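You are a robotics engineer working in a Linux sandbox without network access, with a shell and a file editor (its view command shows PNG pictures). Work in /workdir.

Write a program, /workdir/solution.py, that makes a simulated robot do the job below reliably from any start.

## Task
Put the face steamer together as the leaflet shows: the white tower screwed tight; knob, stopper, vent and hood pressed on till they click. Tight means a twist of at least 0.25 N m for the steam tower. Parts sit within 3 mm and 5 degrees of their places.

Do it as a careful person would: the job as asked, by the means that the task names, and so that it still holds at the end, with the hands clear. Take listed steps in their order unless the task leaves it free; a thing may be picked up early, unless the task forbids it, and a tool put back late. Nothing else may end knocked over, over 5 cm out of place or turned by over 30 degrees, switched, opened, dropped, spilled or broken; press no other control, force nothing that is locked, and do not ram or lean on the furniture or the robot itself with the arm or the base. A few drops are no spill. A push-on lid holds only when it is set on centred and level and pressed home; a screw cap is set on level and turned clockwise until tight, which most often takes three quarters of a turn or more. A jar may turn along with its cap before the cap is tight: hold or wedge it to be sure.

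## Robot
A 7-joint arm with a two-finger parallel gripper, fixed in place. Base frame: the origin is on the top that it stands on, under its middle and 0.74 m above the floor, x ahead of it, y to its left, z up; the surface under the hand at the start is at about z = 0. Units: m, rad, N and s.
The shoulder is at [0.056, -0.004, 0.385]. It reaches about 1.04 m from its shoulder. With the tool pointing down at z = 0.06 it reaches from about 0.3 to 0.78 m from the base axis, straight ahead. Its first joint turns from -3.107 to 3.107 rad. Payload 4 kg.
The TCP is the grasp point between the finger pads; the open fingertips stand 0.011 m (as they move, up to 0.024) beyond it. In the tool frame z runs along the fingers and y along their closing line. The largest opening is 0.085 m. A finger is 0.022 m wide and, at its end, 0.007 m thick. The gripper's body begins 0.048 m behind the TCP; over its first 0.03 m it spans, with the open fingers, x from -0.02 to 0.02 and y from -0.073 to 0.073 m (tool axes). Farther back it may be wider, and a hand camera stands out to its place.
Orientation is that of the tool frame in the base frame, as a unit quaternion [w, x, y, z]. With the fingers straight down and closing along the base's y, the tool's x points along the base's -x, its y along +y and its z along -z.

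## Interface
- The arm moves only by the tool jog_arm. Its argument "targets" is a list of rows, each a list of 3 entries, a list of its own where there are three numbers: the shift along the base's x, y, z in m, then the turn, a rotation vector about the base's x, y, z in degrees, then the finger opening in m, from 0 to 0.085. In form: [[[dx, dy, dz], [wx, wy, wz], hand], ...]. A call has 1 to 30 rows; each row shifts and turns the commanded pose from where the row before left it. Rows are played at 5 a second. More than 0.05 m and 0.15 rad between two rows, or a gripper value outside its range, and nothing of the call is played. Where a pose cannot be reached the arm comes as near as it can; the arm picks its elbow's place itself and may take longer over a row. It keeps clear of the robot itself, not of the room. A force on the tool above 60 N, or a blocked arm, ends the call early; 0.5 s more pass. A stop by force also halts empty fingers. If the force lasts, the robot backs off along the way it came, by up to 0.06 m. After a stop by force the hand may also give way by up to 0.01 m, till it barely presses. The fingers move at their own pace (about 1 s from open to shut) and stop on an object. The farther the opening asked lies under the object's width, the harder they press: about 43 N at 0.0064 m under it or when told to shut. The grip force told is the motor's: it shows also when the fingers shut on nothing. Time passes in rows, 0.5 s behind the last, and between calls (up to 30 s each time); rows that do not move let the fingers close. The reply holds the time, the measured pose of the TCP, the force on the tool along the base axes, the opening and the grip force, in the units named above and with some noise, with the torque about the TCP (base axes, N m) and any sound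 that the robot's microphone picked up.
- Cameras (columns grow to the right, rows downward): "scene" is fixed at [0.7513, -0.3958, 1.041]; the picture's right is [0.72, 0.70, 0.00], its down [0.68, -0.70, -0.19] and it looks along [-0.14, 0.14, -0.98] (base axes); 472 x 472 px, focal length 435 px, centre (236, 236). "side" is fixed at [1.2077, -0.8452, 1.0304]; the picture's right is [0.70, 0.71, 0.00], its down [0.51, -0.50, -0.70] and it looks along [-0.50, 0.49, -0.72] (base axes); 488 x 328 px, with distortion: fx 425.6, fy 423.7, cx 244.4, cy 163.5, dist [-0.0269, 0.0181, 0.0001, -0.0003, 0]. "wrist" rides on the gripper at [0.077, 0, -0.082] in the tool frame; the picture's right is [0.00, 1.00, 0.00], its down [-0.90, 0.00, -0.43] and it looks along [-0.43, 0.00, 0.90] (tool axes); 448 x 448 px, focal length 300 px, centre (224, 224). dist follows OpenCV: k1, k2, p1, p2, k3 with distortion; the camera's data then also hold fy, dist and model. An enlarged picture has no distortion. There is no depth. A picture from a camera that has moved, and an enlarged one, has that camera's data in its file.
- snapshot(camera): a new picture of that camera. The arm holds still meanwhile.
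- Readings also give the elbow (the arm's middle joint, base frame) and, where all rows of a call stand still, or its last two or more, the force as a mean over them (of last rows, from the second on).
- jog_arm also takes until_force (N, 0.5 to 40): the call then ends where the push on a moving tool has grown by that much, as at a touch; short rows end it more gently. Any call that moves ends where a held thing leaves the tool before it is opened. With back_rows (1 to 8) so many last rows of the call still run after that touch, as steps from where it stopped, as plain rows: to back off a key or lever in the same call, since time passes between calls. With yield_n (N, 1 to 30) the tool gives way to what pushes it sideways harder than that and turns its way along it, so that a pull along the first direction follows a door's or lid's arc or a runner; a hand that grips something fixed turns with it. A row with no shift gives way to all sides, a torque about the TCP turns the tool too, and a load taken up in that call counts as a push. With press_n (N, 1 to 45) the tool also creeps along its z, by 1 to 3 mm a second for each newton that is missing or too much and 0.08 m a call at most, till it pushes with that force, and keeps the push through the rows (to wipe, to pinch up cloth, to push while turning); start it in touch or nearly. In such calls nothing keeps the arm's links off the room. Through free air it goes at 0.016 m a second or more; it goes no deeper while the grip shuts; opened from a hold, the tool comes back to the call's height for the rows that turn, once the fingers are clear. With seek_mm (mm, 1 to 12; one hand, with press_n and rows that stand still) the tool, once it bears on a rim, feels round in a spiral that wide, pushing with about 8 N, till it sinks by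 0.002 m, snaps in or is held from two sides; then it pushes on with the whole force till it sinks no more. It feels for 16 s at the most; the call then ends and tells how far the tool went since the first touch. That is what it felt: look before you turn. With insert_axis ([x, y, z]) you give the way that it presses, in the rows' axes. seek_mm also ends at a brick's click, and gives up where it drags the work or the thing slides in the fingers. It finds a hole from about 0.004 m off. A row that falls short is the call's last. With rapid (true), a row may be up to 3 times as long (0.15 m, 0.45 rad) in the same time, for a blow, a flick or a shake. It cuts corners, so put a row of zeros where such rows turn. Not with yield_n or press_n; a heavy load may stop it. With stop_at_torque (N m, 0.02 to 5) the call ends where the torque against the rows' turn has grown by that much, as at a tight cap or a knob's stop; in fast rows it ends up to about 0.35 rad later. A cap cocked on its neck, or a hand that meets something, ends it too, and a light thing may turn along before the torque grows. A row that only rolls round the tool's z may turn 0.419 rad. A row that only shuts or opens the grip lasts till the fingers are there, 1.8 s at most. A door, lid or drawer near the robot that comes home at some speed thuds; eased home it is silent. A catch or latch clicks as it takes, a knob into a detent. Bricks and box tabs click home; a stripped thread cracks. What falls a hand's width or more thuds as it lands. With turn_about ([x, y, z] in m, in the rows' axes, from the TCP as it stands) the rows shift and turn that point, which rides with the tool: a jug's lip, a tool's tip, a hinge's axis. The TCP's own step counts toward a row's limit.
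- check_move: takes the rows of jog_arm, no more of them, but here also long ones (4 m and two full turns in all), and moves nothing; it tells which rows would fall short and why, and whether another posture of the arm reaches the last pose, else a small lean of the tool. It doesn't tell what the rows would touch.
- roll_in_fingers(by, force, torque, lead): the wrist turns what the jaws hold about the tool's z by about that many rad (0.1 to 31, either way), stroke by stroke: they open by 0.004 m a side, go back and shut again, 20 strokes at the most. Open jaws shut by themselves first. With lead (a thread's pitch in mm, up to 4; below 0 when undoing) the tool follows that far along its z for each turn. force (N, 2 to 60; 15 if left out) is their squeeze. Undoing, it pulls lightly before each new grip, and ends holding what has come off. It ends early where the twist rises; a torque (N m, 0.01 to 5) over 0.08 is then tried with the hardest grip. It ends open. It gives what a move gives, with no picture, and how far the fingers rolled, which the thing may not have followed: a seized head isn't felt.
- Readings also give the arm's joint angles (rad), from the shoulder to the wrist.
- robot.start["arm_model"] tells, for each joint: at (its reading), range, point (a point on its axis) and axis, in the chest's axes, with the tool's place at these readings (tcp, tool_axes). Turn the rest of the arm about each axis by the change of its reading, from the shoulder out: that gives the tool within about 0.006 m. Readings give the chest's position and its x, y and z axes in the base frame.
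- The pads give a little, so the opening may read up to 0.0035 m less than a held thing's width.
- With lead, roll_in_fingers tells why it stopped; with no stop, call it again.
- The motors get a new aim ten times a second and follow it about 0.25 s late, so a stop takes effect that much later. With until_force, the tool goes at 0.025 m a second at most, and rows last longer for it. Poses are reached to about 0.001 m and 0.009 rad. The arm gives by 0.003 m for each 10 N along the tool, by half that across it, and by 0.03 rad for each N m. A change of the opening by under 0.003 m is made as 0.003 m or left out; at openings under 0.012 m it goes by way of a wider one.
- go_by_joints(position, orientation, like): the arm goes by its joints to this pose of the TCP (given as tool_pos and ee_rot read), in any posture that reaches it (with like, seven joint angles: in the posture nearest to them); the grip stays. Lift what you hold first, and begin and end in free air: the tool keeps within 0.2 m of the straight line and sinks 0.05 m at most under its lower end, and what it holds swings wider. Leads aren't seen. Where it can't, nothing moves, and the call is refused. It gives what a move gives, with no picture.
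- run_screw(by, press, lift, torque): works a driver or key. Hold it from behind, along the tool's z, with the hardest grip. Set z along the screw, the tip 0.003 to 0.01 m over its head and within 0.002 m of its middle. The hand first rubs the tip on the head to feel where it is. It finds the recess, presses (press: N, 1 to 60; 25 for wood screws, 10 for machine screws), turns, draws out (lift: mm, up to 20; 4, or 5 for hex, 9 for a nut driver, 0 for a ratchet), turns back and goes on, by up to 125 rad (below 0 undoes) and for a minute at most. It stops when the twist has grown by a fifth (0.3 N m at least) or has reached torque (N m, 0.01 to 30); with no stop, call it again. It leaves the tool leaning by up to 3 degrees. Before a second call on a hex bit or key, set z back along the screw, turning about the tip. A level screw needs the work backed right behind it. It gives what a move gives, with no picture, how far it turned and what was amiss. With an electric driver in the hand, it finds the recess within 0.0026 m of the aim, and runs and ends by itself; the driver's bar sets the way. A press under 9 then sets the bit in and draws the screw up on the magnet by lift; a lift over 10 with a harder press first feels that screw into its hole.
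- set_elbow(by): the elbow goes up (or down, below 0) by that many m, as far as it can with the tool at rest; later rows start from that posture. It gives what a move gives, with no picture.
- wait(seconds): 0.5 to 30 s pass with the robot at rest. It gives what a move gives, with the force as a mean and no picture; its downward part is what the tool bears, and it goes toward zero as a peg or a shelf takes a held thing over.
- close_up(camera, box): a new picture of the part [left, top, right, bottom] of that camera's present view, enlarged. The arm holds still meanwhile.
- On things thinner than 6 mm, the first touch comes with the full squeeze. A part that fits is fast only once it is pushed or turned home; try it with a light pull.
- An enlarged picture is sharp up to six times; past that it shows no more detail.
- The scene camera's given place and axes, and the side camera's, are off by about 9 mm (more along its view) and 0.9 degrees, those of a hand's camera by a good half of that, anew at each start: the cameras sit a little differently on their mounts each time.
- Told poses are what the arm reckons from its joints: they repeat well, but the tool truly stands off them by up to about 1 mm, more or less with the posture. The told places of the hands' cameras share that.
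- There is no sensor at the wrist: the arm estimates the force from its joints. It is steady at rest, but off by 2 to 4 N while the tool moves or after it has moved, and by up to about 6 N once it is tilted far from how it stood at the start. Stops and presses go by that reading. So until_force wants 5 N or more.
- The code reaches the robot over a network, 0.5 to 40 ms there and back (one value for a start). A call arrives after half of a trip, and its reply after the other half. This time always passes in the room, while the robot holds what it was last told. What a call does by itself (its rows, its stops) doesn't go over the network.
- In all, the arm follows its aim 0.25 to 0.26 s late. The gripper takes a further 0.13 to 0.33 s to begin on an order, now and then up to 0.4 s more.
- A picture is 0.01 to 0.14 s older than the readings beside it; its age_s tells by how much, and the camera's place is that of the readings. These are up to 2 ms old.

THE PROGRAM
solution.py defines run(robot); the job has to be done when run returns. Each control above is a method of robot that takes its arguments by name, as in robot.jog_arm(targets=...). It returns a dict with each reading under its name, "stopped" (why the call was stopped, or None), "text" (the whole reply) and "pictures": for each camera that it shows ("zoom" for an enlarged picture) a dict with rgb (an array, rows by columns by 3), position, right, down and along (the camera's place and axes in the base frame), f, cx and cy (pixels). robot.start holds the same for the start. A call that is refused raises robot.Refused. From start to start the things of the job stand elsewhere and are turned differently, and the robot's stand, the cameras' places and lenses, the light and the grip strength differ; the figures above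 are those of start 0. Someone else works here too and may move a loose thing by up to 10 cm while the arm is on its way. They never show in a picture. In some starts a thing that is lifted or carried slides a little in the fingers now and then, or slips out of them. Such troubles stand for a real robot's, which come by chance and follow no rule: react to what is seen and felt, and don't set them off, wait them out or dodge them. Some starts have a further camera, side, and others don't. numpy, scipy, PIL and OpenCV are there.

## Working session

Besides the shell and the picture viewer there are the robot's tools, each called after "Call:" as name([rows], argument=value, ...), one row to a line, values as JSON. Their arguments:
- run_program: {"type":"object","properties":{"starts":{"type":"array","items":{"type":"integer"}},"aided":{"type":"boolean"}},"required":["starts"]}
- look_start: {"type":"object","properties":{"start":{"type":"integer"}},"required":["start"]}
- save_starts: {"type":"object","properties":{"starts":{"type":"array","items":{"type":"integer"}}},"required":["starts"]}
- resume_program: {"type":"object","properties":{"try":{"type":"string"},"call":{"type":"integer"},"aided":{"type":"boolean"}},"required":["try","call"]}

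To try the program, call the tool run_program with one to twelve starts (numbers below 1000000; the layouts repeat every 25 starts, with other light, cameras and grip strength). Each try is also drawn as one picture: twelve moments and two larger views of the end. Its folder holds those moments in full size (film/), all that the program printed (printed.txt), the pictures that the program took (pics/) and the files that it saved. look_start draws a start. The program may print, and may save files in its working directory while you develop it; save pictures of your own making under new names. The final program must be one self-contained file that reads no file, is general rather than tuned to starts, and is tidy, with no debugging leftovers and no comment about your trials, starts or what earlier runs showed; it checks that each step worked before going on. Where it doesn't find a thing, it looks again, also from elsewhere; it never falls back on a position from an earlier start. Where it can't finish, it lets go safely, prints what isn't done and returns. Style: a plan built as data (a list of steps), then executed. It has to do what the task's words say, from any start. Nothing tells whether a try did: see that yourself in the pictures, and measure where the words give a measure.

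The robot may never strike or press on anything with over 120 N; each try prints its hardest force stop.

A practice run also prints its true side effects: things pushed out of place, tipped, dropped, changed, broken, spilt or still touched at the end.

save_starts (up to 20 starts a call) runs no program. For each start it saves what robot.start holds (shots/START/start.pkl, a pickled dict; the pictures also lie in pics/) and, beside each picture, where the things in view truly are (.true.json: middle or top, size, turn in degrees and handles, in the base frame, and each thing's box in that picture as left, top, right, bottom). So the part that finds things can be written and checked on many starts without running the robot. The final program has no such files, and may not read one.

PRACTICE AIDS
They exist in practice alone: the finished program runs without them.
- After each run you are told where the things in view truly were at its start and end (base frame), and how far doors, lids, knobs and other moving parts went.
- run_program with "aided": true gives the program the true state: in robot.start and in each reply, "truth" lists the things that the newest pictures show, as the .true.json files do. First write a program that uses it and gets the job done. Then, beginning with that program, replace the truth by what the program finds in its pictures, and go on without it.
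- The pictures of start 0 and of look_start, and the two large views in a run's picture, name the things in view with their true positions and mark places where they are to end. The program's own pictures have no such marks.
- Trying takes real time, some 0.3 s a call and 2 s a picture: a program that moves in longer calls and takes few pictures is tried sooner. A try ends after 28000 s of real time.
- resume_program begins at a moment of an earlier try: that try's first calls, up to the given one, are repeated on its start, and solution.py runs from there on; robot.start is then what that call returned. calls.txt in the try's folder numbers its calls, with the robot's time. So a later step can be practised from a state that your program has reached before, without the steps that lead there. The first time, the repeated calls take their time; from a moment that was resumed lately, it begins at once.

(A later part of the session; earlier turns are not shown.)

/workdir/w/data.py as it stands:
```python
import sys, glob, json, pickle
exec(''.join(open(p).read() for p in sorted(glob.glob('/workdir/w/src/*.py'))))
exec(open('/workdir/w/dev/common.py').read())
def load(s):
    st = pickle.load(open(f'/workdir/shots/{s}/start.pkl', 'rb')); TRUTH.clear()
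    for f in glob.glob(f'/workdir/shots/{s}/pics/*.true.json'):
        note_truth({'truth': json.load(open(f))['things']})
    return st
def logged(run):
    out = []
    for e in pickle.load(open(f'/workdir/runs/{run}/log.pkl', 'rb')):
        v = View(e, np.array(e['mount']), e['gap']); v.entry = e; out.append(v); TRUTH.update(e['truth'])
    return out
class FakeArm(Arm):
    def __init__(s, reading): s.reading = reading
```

```bash
cd /workdir; wc -l w/src/*; cat w/src/1_geometry.py; cat w/src/4_arm.py
```

```text
  186 w/src/1_geometry.py
  299 w/src/2_shapes.py
  206 w/src/3_vision.py
  135 w/src/3b_detect.py
  182 w/src/4_arm.py
  220 w/src/5_cell.py
  204 w/src/6_survey.py
  557 w/src/7_job.py
 1989 total
"""Put the face steamer together as its leaflet shows.

The things are found by matching models of their shapes to the edges and colours in the pictures.
Grasps and paths are chosen against those models, and PLAN lists the leaflet's steps.
Lengths are in metres, except in the tables of shapes, which are in millimetres.
"""
import contextlib
import heapq
import itertools
import re
from collections import namedtuple
from functools import cached_property, lru_cache

import cv2
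import numpy as np
from scipy.spatial.transform import Rotation

MM = 0.001
DEG = np.pi / 180
UP = np.array([0.0, 0.0, 1.0])


class Setback(Exception):
    """Something did not work as planned; the step may be tried again."""


# ------------------------------------------------------------------------------------- geometry

def norm(v):
    return np.linalg.norm(v, axis=-1)


def unit(v):
    return v / np.maximum(norm(v), 1e-12)[..., None]


def wrap(angle):
    return (angle + np.pi) % (2 * np.pi) - np.pi


def turn(vector):
    return Rotation.from_rotvec(vector).as_matrix()


def turn_between(R_from, R_to):
    return Rotation.from_matrix(R_to @ R_from.T).as_rotvec()


def about_z(angle):
    c, s = np.cos(angle), np.sin(angle)
    return np.array([[c, -s, 0], [s, c, 0], [0, 0, 1]])


def about_y(angle):
    c, s = np.cos(angle), np.sin(angle)
    return np.array([[c, 0, s], [0, 1, 0], [-s, 0, c]])


def swing_to(axis):
    """The shortest turn, as a rotation vector, that takes the z axis to this one."""
    side = np.cross(UP, axis)
    return unit(side) * np.arctan2(norm(side), axis[2])


class Pose(namedtuple("Pose", "p R")):
    """A place and an orientation."""

    def out(self, points):
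        return points @ self.R.T + self.p

    def into(self, points):
        return (points - self.p) @ self.R

    def times(self, other):
        return Pose(self.out(other.p), self.R @ other.R)

    def inverse(self):
        return Pose(-self.p @ self.R, self.R.T)

    def shifted(self, shift):
        return Pose(self.p + shift, self.R)

    def turned(self, vector, centre):
        R = turn(vector)
        return Pose(centre + R @ (self.p - centre), R @ self.R)


def sample(image, u, v):
    """The image's interpolated values at columns u and rows v."""
    shape, count = u.shape + image.shape[2:], u.size
    if count == 0:
        return np.zeros(shape, np.float32)
    width = min(count, 4096)
    maps = [np.resize(a.astype(np.float32), (-(-count // width), width)) for a in (u, v)]
    values = cv2.remap(image, *maps, cv2.INTER_LINEAR, borderMode=cv2.BORDER_REPLICATE)
    return values.reshape((-1,) + image.shape[2:])[:count].reshape(shape)


def box_distance(points, centre, half):
    over = np.abs(points - centre) - half
    return norm(np.maximum(over, 0)) + np.minimum(over.max(-1), 0)


def level_grid(half_x, half_y, step):
    """Rows of points at z = 0 round the origin."""
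    x, y = np.meshgrid(*(np.arange(-round(half / step), round(half / step) + 1) * step
                         for half in (half_x, half_y)))
    return np.stack([x, y, 0 * x], -1)


def box_surface(counts):
    """Points on the box from -1 to 1, so many along each axis."""
    grid = np.array(list(itertools.product(*(np.linspace(-1, 1, count) for count in counts))))
    return grid[np.abs(grid).max(1) == 1]


def line_points(a, b, step):
    """Points along a straight edge, and its direction at each."""
    count = max(1, int(norm(b - a) / step))
    share = (np.arange(count)[:, None] + 0.5) / count
    return a + (b - a) * share, np.tile(unit(b - a), (count, 1))


def ring_points(radius, height, step):
    """Points round a level circle, and its direction at each."""
    angle = np.linspace(0, 2 * np.pi, max(8, int(2 * np.pi * radius / step)), endpoint=False)
    c, s = np.cos(angle), np.sin(angle)
    return np.stack([radius * c, radius * s, 0 * c + height], 1), np.stack([-s, c, 0 * c], 1)


def joined(pieces):
    return tuple(np.vstack(column) for column in zip(*pieces))


class Lathe:
    """A round shape: a (radius, height) profile, listed anticlockwise, and lines painted on it."""

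    CELL = 0.00025
    RIM = 0.004

    def __init__(self, profile, lines=()):
        start = np.array(profile, float) * MM
        end = np.roll(start, -1, 0)
        normal = unit(end - start)[:, ::-1] * [1, -1]
        sharp = ((normal * np.roll(normal, 1, 0)).sum(1) < 0.9) & (start[:, 0] > 0)
        self.rings = np.vstack([start[sharp], np.reshape(lines, (-1, 2)) * MM])
        self.walls = [wall for wall in zip(start, end, normal) if wall[0][0] + wall[1][0] > 0]
        self.radius, self.height = start.max(0)
        self.centre = UP * self.height / 2
        self.size = np.hypot(self.radius, self.height / 2)
        self.field = self.distance_field()
        rings = [ring_points(*a + (b - a) * t, 0.005)[0] for a, b, _ in self.walls
                 for t in np.arange(0, 1, 0.005 / norm(b - a))]
        self.skin = np.vstack(rings)

    def distance_field(self):
        r, z = np.meshgrid(np.arange(0, self.radius + self.RIM, self.CELL),
                           np.arange(-self.RIM, self.height + self.RIM, self.CELL))
        grid = np.stack([r, z], -1)
        distance, inside = np.ones(r.shape), np.zeros(r.shape, bool)
        for a, b, _ in self.walls:
            share = np.clip((grid - a) @ (b - a) / norm(b - a) ** 2, 0, 1)
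            distance = np.minimum(distance, norm(grid - a - share[..., None] * (b - a)))
            if a[1] != b[1]:
                crossing = a[0] + (z - a[1]) / (b[1] - a[1]) * (b[0] - a[0])
                inside ^= ((a[1] > z) != (b[1] > z)) & (r < crossing)
        return np.where(inside, -distance, distance).astype(np.float32)

    def distance(self, points):
        u = np.hypot(points[..., 0], points[..., 1]) / self.CELL
        v = (points[..., 2] + self.RIM) / self.CELL
        near_u, near_v = np.minimum(u, self.field.shape[1] - 1), np.clip(v, 0, len(self.field) - 1)
        return sample(self.field, near_u, near_v) + np.hypot(u - near_u, v - near_v) * self.CELL

    def outline(self, eye, step):
        """Points and directions of the edges that can show to an eye at this place."""
        pieces = [ring_points(r, z, step) for r, z in self.rings]
        away, side = max(np.hypot(eye[0], eye[1]), 1e-6), np.arctan2(eye[1], eye[0])
        for a, b, normal in self.walls:
            if normal[0] > 0.05 and norm(b - a) > step:
                cosine = (a[0] - normal[1] * (eye[2] - a[1]) / normal[0]) / away
                for sign in (-1, 1) if abs(cosine) < 1 else ():
                    plane = np.array([about_z(side + sign * np.arccos(cosine))[:, 0], UP])
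                    pieces.append(line_points(a @ plane, b @ plane, step))
        return joined(pieces)


# ------------------------------------------------------------------------------------- the arm

def blend(start, end, step=0.04, angle=0.13):
    """Poses along the straight line from one pose to another, without the first."""
    shift, spin = end.p - start.p, turn_between(start.R, end.R)
    count = int(max(norm(shift) / step, norm(spin) / angle)) + 1
    return [Pose(start.p + shift * t, turn(spin * t) @ start.R) for t in np.arange(1, count + 1) / count]


def separation(a, b):
    return norm(a.p - b.p) + 0.1 * norm(turn_between(a.R, b.R))


def closest(poses, pose):
    """The index of the pose in a list that lies nearest to this one."""
    return int(np.argmin([separation(pose, other) for other in poses]))


def sweep(start, end):
    """Poses from one set of polar numbers to another, each a row's length at most from the last."""
    shares = np.linspace(0, 1, 13)
    poses = [from_polar(start + (end - start) * t) for t in shares]
    rows = np.cumsum([0] + [1e-6 + max(norm(b.p - a.p) / 0.036, norm(turn_between(a.R, b.R)) / 0.12)
                            for a, b in zip(poses, poses[1:])])
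    marks = np.linspace(0, rows[-1], int(rows[-1]) + 2)[1:]
    return [from_polar(start + (end - start) * t) for t in np.interp(marks, rows, shares)]


class Arm:
    """The robot's controls. `aim` is the commanded pose, `tool` the measured one."""

    def __init__(self, robot):
        self.robot, self.reading = robot, robot.start
        self.aim, self.grip = self.tool, min(OPEN, self.gap)
        self.mounts = {"wrist": np.zeros(6), "scene": np.zeros(6)}
        self.lenses = {name: robot.start["pictures"][name] for name in self.mounts}
        self.clicked = self.loaded = False
        self.bumps = 0

    @property
    def tool(self):
        w, x, y, z = self.reading["ee_rot"]
        return Pose(np.array(self.reading["tool_pos"]), Rotation.from_quat([x, y, z, w]).as_matrix())

    @property
    def joints(self):
        return np.array(self.reading["joint angles"])

    @property
    def gap(self):
        return self.reading["finger_gap"]

    @property
    def force(self):
        return np.array(self.reading["contact_force"])

    @property
    def grip_force(self):
        return self.reading["grip_force"]

    @property
    def holding(self):
        return self.gap > 0.0012 and self.grip_force > 1.2

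    def call(self, control, **arguments):
        try:
            self.reading = getattr(self.robot, control)(**arguments)
        except self.robot.Refused as refusal:
            self.aim = self.tool
            raise Setback(f"the robot refused a move ({refusal})") from refusal
        self.clicked |= bool(re.search(r"heard:.*(click|snap)", self.reading["text"]))

    def follow(self, poses, **options):
        """Go through these poses; returns why the arm stopped early, or None."""
        poses = [pose for a, b in zip([self.aim] + poses, poses) for pose in blend(a, b, 0.049, 0.145)]
        for first in range(0, len(poses), 30):
            rows = []
            for pose in poses[first:first + 30]:
                rows.append([(pose.p - self.aim.p).tolist(),
                             (turn_between(self.aim.R, pose.R) / DEG).tolist(), float(self.grip)])
                self.aim = pose
            self.call("jog_arm", targets=rows, **options)
            if self.reading["stopped"] or "press_n" in options:
                self.aim = self.tool
                return self.reading["stopped"]
        return None

    def move(self, poses):
        """Go through these poses in free air; if something is in the way, come back."""
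        path, goal = [self.aim] + poses, poses[-1]
        stopped = self.follow(poses)
        if stopped and "blocked" in stopped:
            self.bumps += 1
            self.follow(path[:max(1, closest(path, self.tool))][::-1])
        elif stopped and "left the tool" in stopped and not self.loaded:
            stopped = self.follow(poses[closest(poses, self.tool):])
        for _ in range(3):
            miss = separation(self.tool, goal)
            if miss < 0.005 and not stopped:
                return
            if stopped or miss > 0.03 or norm(self.force) > 10 or "out of reach" in self.reading["text"]:
                break
            self.aim = self.tool
            stopped = self.follow([goal])
        self.aim = self.tool
        raise Setback(f"the arm did not get where it should ({stopped or 'it fell short'})")

    def shift(self, shift, step=0.03):
        self.move(blend(self.aim, self.aim.shifted(shift), step))

    def trim(self, goal, within=0.0007):
        """Correct the aim till the measured pose is the goal."""
        for _ in range(5):
            shift, spin = goal.p - self.tool.p, turn_between(self.tool.R, goal.R)
            if norm(shift * [1, 1, 0.7]) < within and norm(spin) < 0.015 or norm(self.force) > 10:
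                break
            spin *= norm(spin) > 0.012
            self.follow([Pose(self.aim.p + 0.7 * shift, turn(spin) @ self.aim.R)])

    def feel(self, shift, force=8.0, step=0.002):
        """Move slowly till the tool meets something; returns whether it did."""
        return bool(self.follow(blend(self.aim, self.aim.shifted(shift), step), until_force=force))

    def lower(self, goal):
        """Go straight to a pose near other things, and stop at any touch."""
        if self.follow(blend(self.aim, goal, 0.012), until_force=9):
            raise Setback("the hand met something on its way down")

    def press(self, force, rows=6, **options):
        """Push straight down with this force."""
        return self.follow([self.aim] * rows, press_n=force, insert_axis=[0, 0, -1], **options)

    def set_grip(self, gap):
        self.grip, self.loaded = float(np.clip(gap, 0, OPEN)), False
        self.follow([self.aim])

    def close_on(self, width, squeeze):
        """Close the jaws and let them settle; returns whether they hold something of this width."""
        self.set_grip(width - squeeze)
        for _ in range(4):
            gap = self.gap
            if not self.follow([self.aim] * 2) and abs(self.gap - gap) < 0.0005:
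                break
        self.loaded = self.holding and -0.007 < self.gap - width < 0.003
        return self.loaded

    def swing_elbow(self, postures):
        """Go through these postures while the tool stays where it is."""
        x, y, z, w = Rotation.from_matrix(self.aim.R).as_quat().tolist()
        for joints in postures:
            self.call("go_by_joints", position=self.aim.p.tolist(), orientation=[w, x, y, z],
                      like=joints.tolist())
            if self.reading["stopped"]:
                self.aim = self.tool
                raise Setback(f"the elbow could not be moved ({self.reading['stopped']})")

    def bodies(self, camera):
        """The corners of the parts of the robot that may stand in this camera's view."""
        tool, cube, ball = self.tool, box_surface((2, 2, 2)), 0.085 * unit(box_surface((3, 3, 3)))
        margin = 0.003 if camera == "wrist" else 0.015
        hand = [tool.out(centre + (half + margin) * cube)
                for centre, half in hand_boxes(round(self.gap / MM))]
        if camera == "wrist":
            return hand[:9]
        joints = [SHOULDER * [1, 1, 0], SHOULDER, self.reading["elbow"],
                  tool.p - WRIST_TO_TCP * tool.R[:, 2], tool.p - 0.05 * tool.R[:, 2]]
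        return hand + [np.vstack([a + ball, b + ball]) for a, b in zip(joints, joints[1:])]

    def look(self, camera="wrist", at=None, size=None):
        """A new picture, if asked enlarged to show a ball of this size round that point."""
        mount, gap = self.mounts[camera], self.gap if camera == "wrist" else None
        if at is None:
            return View(self.robot.snapshot(camera=camera)["pictures"][camera], mount, gap)
        whole = View(self.lenses[camera], mount)
        if camera == "wrist":
            whole.told = self.tool.times(CAMERA)
        extent = np.array(whole.rgb.shape[1::-1])
        half = np.clip(size / whole.pixel_size(at), extent.min() / 12, extent.min() / 2)
        middle = np.clip(whole.project(at), half, extent - half)
        reply = self.robot.close_up(camera=camera, box=np.r_[middle - half, middle + half].tolist())
        return View(reply["pictures"]["zoom"], mount, gap)
```

```bash
cd /workdir; cat w/src/5_cell.py; cat w/kin.py
```

```text
# ------------------------------------------------------------------------------------- planning

# A grasp is the tool's pose in a part's frame, with the jaws' gaps on the part and on the way to it.
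Grasp = namedtuple("Grasp", "tool closed opened cost")
Reach = namedtuple("Reach", "cost part grasp tool rise")
# Ways round to a goal: at which radius, and how much of its lean the tool keeps meanwhile.
DETOURS = ((None, 1), (0.4, 1), (0.3, 1), (0.55, 1), (0.45, 0))
FITTING_LEANS = (0, -5, 5, -10, 10, -18, 18, -30, 30)
ANY_LEANS = FITTING_LEANS + tuple(sign * lean for lean in (45, 60, 72, 90, 108, 120, 135, 150)
                                  for sign in (1, -1))


def grasps(name, leans, fitting=False):
    """Ways to hold a part. Each may be turned round the part's axis."""
    hold = HOLDS[name]
    for lean, depth, side, extra in itertools.product(np.multiply(leans, DEG), (0.01, 0.004),
                                                      (1, -1) if hold.offset else (1,), (0.018, 0.01)):
        inset = 0.011 * abs(np.sin(lean)) + depth * abs(np.cos(lean))
        if np.cos(lean) > -0.01:
            height = (hold.fitting if fitting else hold.low) + inset
        else:
            height = min(hold.high, SHAPES[name].height - 0.003) - inset
        if hold.low - 0.003 <= height <= hold.high + 0.003:
            R = tool_axes(0, lean)
            tool = Pose([0, side * hold.offset, height] - R[:, 2] * (fingertip(hold.width) - depth), R)
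            yield Grasp(tool, hold.width, hold.width + extra, 0.3 * (depth < 0.01) + 0.4 * (extra < 0.018))


def pushes(gap, height):
    """Ways to set the fingertips on a part at this height."""
    for lean in np.multiply(FITTING_LEANS, DEG):
        R = tool_axes(0, lean)
        yield Grasp(Pose(UP * height - R[:, 2] * fingertip(gap), R), gap, gap, 2 * abs(lean))


def spun(pose, angle):
    """A round part's pose, turned about its own axis."""
    return Pose(pose.p, pose.R @ about_z(angle))


def spins(pose):
    """The turns about a part's axis at which the jaws close level."""
    if abs(pose.R[2, 2]) > 0.95:
        return np.arange(0, 360, 15) * DEG
    return np.arctan2(pose.R[2, 1], pose.R[2, 0]) + np.array([0, np.pi])


def viewpoint(target, heading, lean, distance):
    """The tool pose whose camera looks at a point from this far."""
    R = tool_axes(bearing(target) + heading, lean)
    return Pose(target - R @ (CAMERA.R[:, 2] * distance + CAMERA.p), R)


class Cell:
    """What is known to stand where, and moves that keep clear of it."""

    def __init__(self, arm):
        self.arm, self.things = arm, {}
        self.held = self.in_hand = None
        self.tuck = 0  # under the lamps, 1 or -1: the elbow is kept low, on the right or the left

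    def others(self, *names):
        return [thing for name, thing in self.things.items() if name not in names]

    def carried(self):
        """The part in the hand, at its present pose."""
        if self.held:
            self.held.pose = self.arm.tool.times(self.in_hand)
        return self.held

    def distance(self, points, ignore=(), table=True):
        """How far each point is from the table, the robot's foot and the things, up to 4 cm."""
        column = np.maximum(norm((points - SHOULDER)[:, :2]) - 0.06, points[:, 2] - 0.46)
        distance = np.minimum(np.minimum(column, box_distance(points, *STAND)), 0.04)
        for thing in self.others(*ignore):
            near = (norm(points - thing.centre) < thing.shape.size + 0.04) | (thing.name == "leaflet")
            if near.any():
                distance[near] = np.minimum(distance[near], thing.distance(points[near]))
        return np.minimum(distance, points[:, 2]) if table else distance

    def strain(self, tool):
        """How awkward a pose is for the arm; infinite where it is out of reach."""
        joints = posture(tool)
        if joints is None or max(abs(joints[6]), abs(joints[6] - 1.1 * self.tuck)) > 2.75:
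            return np.inf
        lean = np.arccos(-tool.R[2, 2].clip(-1, 1))
        sideways = abs(tool.R[:, 2] @ about_z(bearing(tool.p))[:, 1])
        stretch = max(0, 0.55 - joints[3], joints[3] - 2.35)
        return lean + 2 * sideways + 0.12 * (joints[6] - 0.4 * self.tuck) ** 2 + stretch

    def room_round_forearm(self, elbow, wrist):
        forearm = np.linspace(wrist, elbow, 8)
        shell = forearm[:, None] + LINK_RADIUS * np.vstack([np.eye(3), -np.eye(3)])
        return self.distance(shell.reshape(-1, 3)).min() - 0.005

    def room(self, tool, gap, ignore=(), over=None):
        """The room to spare round the hand and the forearm; fingers right over `over` don't count."""
        joints = posture(tool)
        if joints is None:
            return -1.0
        points, on_finger = hand_skin(round(gap / MM))
        points = tool.out(points)
        hand = self.distance(points, ignore) - np.where(on_finger, 0.001, 0.006)
        if over is not None and over.tilt < 0.3:
            hand = hand[norm((points - over.pose.p)[:, :2]) > (over.shape.radius + 0.004) * (points[:, 2] > 0.02)]
        elbow = SHOULDER + about_z(joints[0]) @ about_y(joints[1]) @ UP * UPPER_ARM
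        return min(hand.min(), self.room_round_forearm(elbow, tool.p - WRIST_TO_TCP * tool.R[:, 2]))

    def reaches(self, parts, holds, placing=False):
        """Ways to bring the hand down to any of these parts, or to set one there; cheapest first."""
        ways = [(part, grasp, spun(part.pose, angle).times(grasp.tool))
                for part in parts for grasp in holds for angle in spins(part.pose)]
        waiting = sorted((self.strain(tool) + grasp.cost, index) for index, (_, grasp, tool) in enumerate(ways))
        ready = []
        for cost, index in waiting + [(np.inf, None)]:
            while ready and ready[0][0] <= cost:
                yield heapq.heappop(ready)[2]
            if cost == np.inf:
                return
            part, grasp, tool = ways[index]
            lowest = tool.out(hand_skin(round(grasp.closed / MM))[0])[:, 2].min()
            rise = 0.03 if placing else max(0.035, part.skin[:, 2].max() + 0.015 - lowest)
            ignore, over = ((part.name,), part) if placing else ((), None)
            room = self.room(tool, grasp.closed, (part.name,), over)
            for lift in np.linspace(0, rise, 4):
                if room >= 0:
                    room = min(room, self.room(tool.shifted(UP * lift), grasp.opened, ignore, over))
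            if room >= 0:
                cost += 200 * max(0, 0.005 - room)
                heapq.heappush(ready, (cost, index, Reach(cost, part, grasp, tool, rise)))

    def best_reach(self, parts, holds, placing=False):
        return next(self.reaches(parts, list(holds), placing), None)

    def room_in_transit(self, tool):
        ignore = [self.held.name] if self.held else []
        room = self.room(tool, max(self.arm.gap, self.arm.grip), ignore)
        if self.held:
            skin = tool.times(self.in_hand).out(self.held.shape.skin[::3])
            room = min(room, self.distance(skin, ignore).min())
        return room

    def above_all(self, tool):
        """This pose, raised till the hand and its load would pass over anything on the table."""
        points = hand_skin(round(min(self.arm.gap, self.arm.grip) / MM))[0]
        if self.held:
            points = np.vstack([points, self.in_hand.out(self.held.shape.skin)])
        tallest = max(SHAPES["tank"].height, SHAPES["base"].height)
        polar = to_polar(tool)
        polar[2] += max(0, tallest + 0.015 - tool.out(points)[:, 2].min())
        return from_polar(polar)

    def route(self, goal):
        """Poses that lead up, round and down to the goal, clear of everything; or None."""
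        start, end = to_polar(self.arm.aim), to_polar(goal)
        ends = min(0, self.room_in_transit(self.arm.aim), self.room_in_transit(goal)) - 0.001
        lowest = [to_polar(self.above_all(tool)) for tool in (self.arm.aim, goal)]
        for wanted, (radius, leaning), height in itertools.product((0.02, 0.008), DETOURS,
                                                                   np.arange(0.12, 0.4, 0.03)):
            first, last = (np.r_[polar[:2], max(polar[2], height), polar[3:]] for polar in lowest)
            detour = [np.r_[polar[0], radius, polar[2], polar[3:5] * leaning, polar[5]]
                      for polar in (first, last) if radius]
            corners = [start, first] + detour + [last, end]
            legs = [sweep(a, b) for a, b in zip(corners, corners[1:])]
            across = (pose for leg in legs[1:-1] for pose in leg[:-1])
            if (all(self.room_in_transit(pose) >= wanted for pose in across)
                    and all(self.room_in_transit(pose) >= ends for leg in legs for pose in leg)):
                return [pose for leg in legs for pose in leg]
        return None

    def risk(self, joints):
        """By how much a posture comes too near to the lamps, the wall, a thing or a joint's stop."""
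        shoulder, elbow, wrist = linkage(joints)[0][1::2]
        room = self.room_round_forearm(elbow, wrist) + 0.01
        if "leaflet" in self.things:
            links = np.vstack([np.linspace(shoulder, elbow, 8)[4:], np.linspace(elbow, wrist, 12)])
            _, y, z = self.things["leaflet"].pose.into(links).T
            beyond = np.maximum(Leaflet.WALL - LAMP_REACH - y, 0)
            under = np.maximum(LAMP_HEIGHT - z, (LAMP_HEIGHT + beyond - z) / 2 ** 0.5)
            gaps = np.c_[under, LAMP_GAP - norm((links - SHOULDER)[:, :2])]
            lamps = norm(gaps.clip(0)) + gaps.max(1).clip(None, 0) - 0.02 * self.arm.bumps
            room = min(room, np.minimum(lamps, Leaflet.WALL - 0.04 - y).min() - LINK_RADIUS)
        return max(0, 0.01 - room) + 0.1 * max(0, 0.15 + (abs(joints) - JOINT_LIMITS).max())

    def mind_elbow(self, poses):
        """Swing the elbow, if need be, so that the arm keeps clear along these poses."""
        def cost(joints):
            path = list(foresee(joints, poses[::-2][::-1]))
            return (100 * max(map(self.risk, path))
                    + 0.5 * np.mean([abs(swing(each) - 0.45 * self.tuck) for each in path]))

        present = self.arm.joints
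        lowest, best = cost(present) - 0.12, []
        for side in (1, -1):
            passage, toll = [], 0.0
            for joints in swings(present, side):
                passage.append(joints)
                toll = max(toll, 200 * (self.risk(joints) - self.risk(present)))
                if toll >= lowest:
                    break
                total = toll + cost(joints)
                if total < lowest:
                    lowest, best = total, list(passage)
        self.arm.swing_elbow(best)

    def go(self, poses):
        for first in range(0, len(poses), 12):
            self.mind_elbow(poses[first:first + 12])
            self.arm.move(poses[first:first + 12])

    def rise(self):
        self.go(blend(self.arm.aim, self.above_all(self.arm.aim), 0.02))

    def travel(self, goal):
        poses = self.route(goal)
        if poses is None:
            raise Setback("there is no clear way for the arm")
        self.go(poses)
"""kin.py mode starts...: kinematic dry run; mode 0 = as laid out, n>0 = parts tipped at random (seed n)"""
exec(open('/workdir/w/data.py').read())
import time, io
leaf=pickle.load(open('/workdir/w/leaf_all.pkl','rb'))
class Robot:
    class Refused(Exception): pass
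    def __init__(s,st):
        s.start=st; s.q=np.array(st['joint angles']); s.T=linkage(s.q)[1]; s.gap=0.085; s.path=[]; s.n=s.hops=0; s.job=None; s.width=None
        st.update(s.read())
    def read(s,stopped=None):
        pl,T,_=linkage(s.q); x,y,z,w=Rotation.from_matrix(T.R).as_quat(); s.n+=1
        held=s.width is not None and s.gap<s.width
        return {'tool_pos':T.p,'ee_rot':[w,x,y,z],'joint angles':s.q,'elbow':pl[3],'finger_gap':s.width if held else s.gap,'grip_force':40*held,'contact_force':[0,0,0],'wrist_torque':[0,0,0],'text':'heard: click','stopped':stopped}
    def jog_arm(s,targets,**o):
        for d,w,g in targets:
            assert norm(d)<=0.05 and norm(w)*DEG<=0.15
            T=Pose(s.T.p+d,turn(np.array(w)*DEG)@s.T.R); s.gap=g
            if 'until_force' in o and s.job.held and T.times(s.job.in_hand).out(s.job.held.shape.skin)[:,2].min()<-0.0015: return s.read('touch')
            s.T=T; s.q=next(foresee(s.q,[s.T])); s.path.append(s.q)
        return s.read()
    def go_by_joints(s,position,orientation,like):
        s.q=next(foresee(s.q+0.85*(np.array(like)-s.q),[s.T])); s.path.append(s.q); s.hops+=1; return s.read()
    def snapshot(s,camera): return s.start
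class Dry(Job):
    log=None
    def scan(s,thorough=()): pass
    def look(s,*a): s.carried()
    def find(s,name,*a):
        if name in s.lost: s.lost.discard(name); s.log.append('refind')
        return s.things[name]
    def sight(s,*a): return True
    def fit_in_hand(s,pose,view): return 1,pose
    def check_hold(s): pass
    def sight_seat(s,step): pass
    def see_on_seat(s,step): return s.seated(step,step.home)
    def pick(s,reach):
        s.arm.robot.width=HOLDS[reach.part.name].width; s.log.append(f"{reach.part.name[:4]}{reach.part.tilt/DEG:.0f}:{reach.cost:.1f}" if reach.part.tilt>0.1 or reach.cost>2 else '')
        super().pick(reach)
    def let_go(s,r): super().let_go(r); s.arm.robot.width=None
    def screw(s,step): s.arm.robot.width=HOLDS['tower'].width; s.k=0; super().screw(step); s.arm.robot.width=None
    def twist(s,tools): s.arm.follow(tools); s.k+=1; s.log.append(f'tw{len(tools)}'*(s.k==1)); return s.k==2
mode=int(sys.argv[1])
for st_no in map(int,sys.argv[2:]):
    t0=time.process_time(); st=load(st_no); SHAPES['base']=SteamerBase(); rb=Robot(st); job=rb.job=Dry(Arm(rb)); job.log=[]
    job.things={n:true_thing(n) for n in LOOKS}; job.things['base'].pose=Pose(job.things['base'].pose.p*[1,1,0],job.things['base'].pose.R)
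    L=Pose(*leaf[st_no]); job.lost=set(); job.calibrated=True; job.seen_at=[t.centre for t in job.things.values()]
    rng=np.random.default_rng(mode*100+st_no)
    for n in LOOKS if mode else ():
        if n!='base':
            for _ in range(50):
                t=resting(n,job.things[n].centre*[1,1,0]+rng.normal(size=3)*[0.03,0.03,0],rng.choice(LOOKS[n].tilts)*DEG,rng.uniform(0,7))
                if job.distance(t.skin,(n,),table=False).min()>0.01 and Thing('leaflet',L).distance(t.skin).min()>0.01: job.things[n]=t; break
    sc=View(st['pictures']['scene'],np.zeros(6)); job.middle=sc.at_height(sc.middle,0); arm=job.arm
    start,end=to_polar(arm.tool),np.array([bearing(job.middle),0.38,0.22,0,0,0]); start[5]=arm.joints[6]+wrap(start[5]-arm.joints[6]); end[5]=np.copysign(2.3,start[5])
    low=start+0.15*(end-start); low[2]=min(start[2],0.26); arm.move(sweep(start,low)+sweep(low,end))
    for tw in np.linspace(end[5],-end[5],4): job.go(sweep(to_polar(arm.aim),np.r_[end[:5],tw]))
    n0=len(rb.path); job.things['leaflet']=Thing('leaflet',L); sh,mi=L.into(np.array([SHOULDER,job.middle])); job.tuck=np.sign(mi[0]-sh[0])*(sh[1]>Leaflet.WALL-LAMP_REACH)
    out=io.StringIO(); k=0
    with contextlib.redirect_stdout(out):
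        target=job.things['base'].pose.p+UP*0.05
        for heading,lean in CALIBRATION_VIEWS:
            tool=job.first_in_reach(viewpoint(target,share*heading*DEG,(lean+more)*DEG,0.23) for more in (0,12,-12,24,-24) for share in (1,0.7))
            if tool is not None: job.travel(tool); k+=1
        for n in LOOKS:
            tool=job.vantage(job.things[n].centre*[1,1,0],0)
            if tool is None: print('no vantage',n)
            else: job.travel(tool)
        ATTEMPTS=2
        for step in PLAN:
            try: job.assemble(step)
            except Setback as e:
                job.held=None; rb.width=None; job.note_fitted(step,step.home)
    P=np.array(rb.path); worst=[]
    # rod: 0.33 ahead of the shoulder where the robot is by the wall, else anywhere near its usual place
    xs=[sh[0]+0.33,sh[0]+0.4,sh[0]-0.3] if job.tuck else [-0.26,-0.2,-0.14]
    rod=np.vstack([[x,y,0.685+max(0,-0.26-y)] for x in xs for y in np.arange(-0.42,0.11,0.02)]); rod=L.out(rod)
    for q in P:
        a,b,c=linkage(q)[0][1::2]; pts=np.vstack([np.linspace(a,b,8),np.linspace(b,c,12)]); worst.append(norm(pts[:,None]-rod).min()-0.052)
    sw=np.array([swing(q) for q in P])/DEG
    print(st_no,'tuck',job.tuck,'cal',k,'calls',rb.n,'hops',rb.hops,'lamp %.0f/%.0f'%(min(worst[:n0])*1000,min(worst[n0:])*1000),'sw %.0f..%.0f'%(sw[n0:].min(),sw[n0:].max()),'lim %.2f'%(np.abs(P)-JOINT_LIMITS).max(),'cpu %.0f'%(time.process_time()-t0),' '.join(filter(None,job.log)),[l for l in out.getvalue().split('\n') if l and 'in place' not in l],flush=True)
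```

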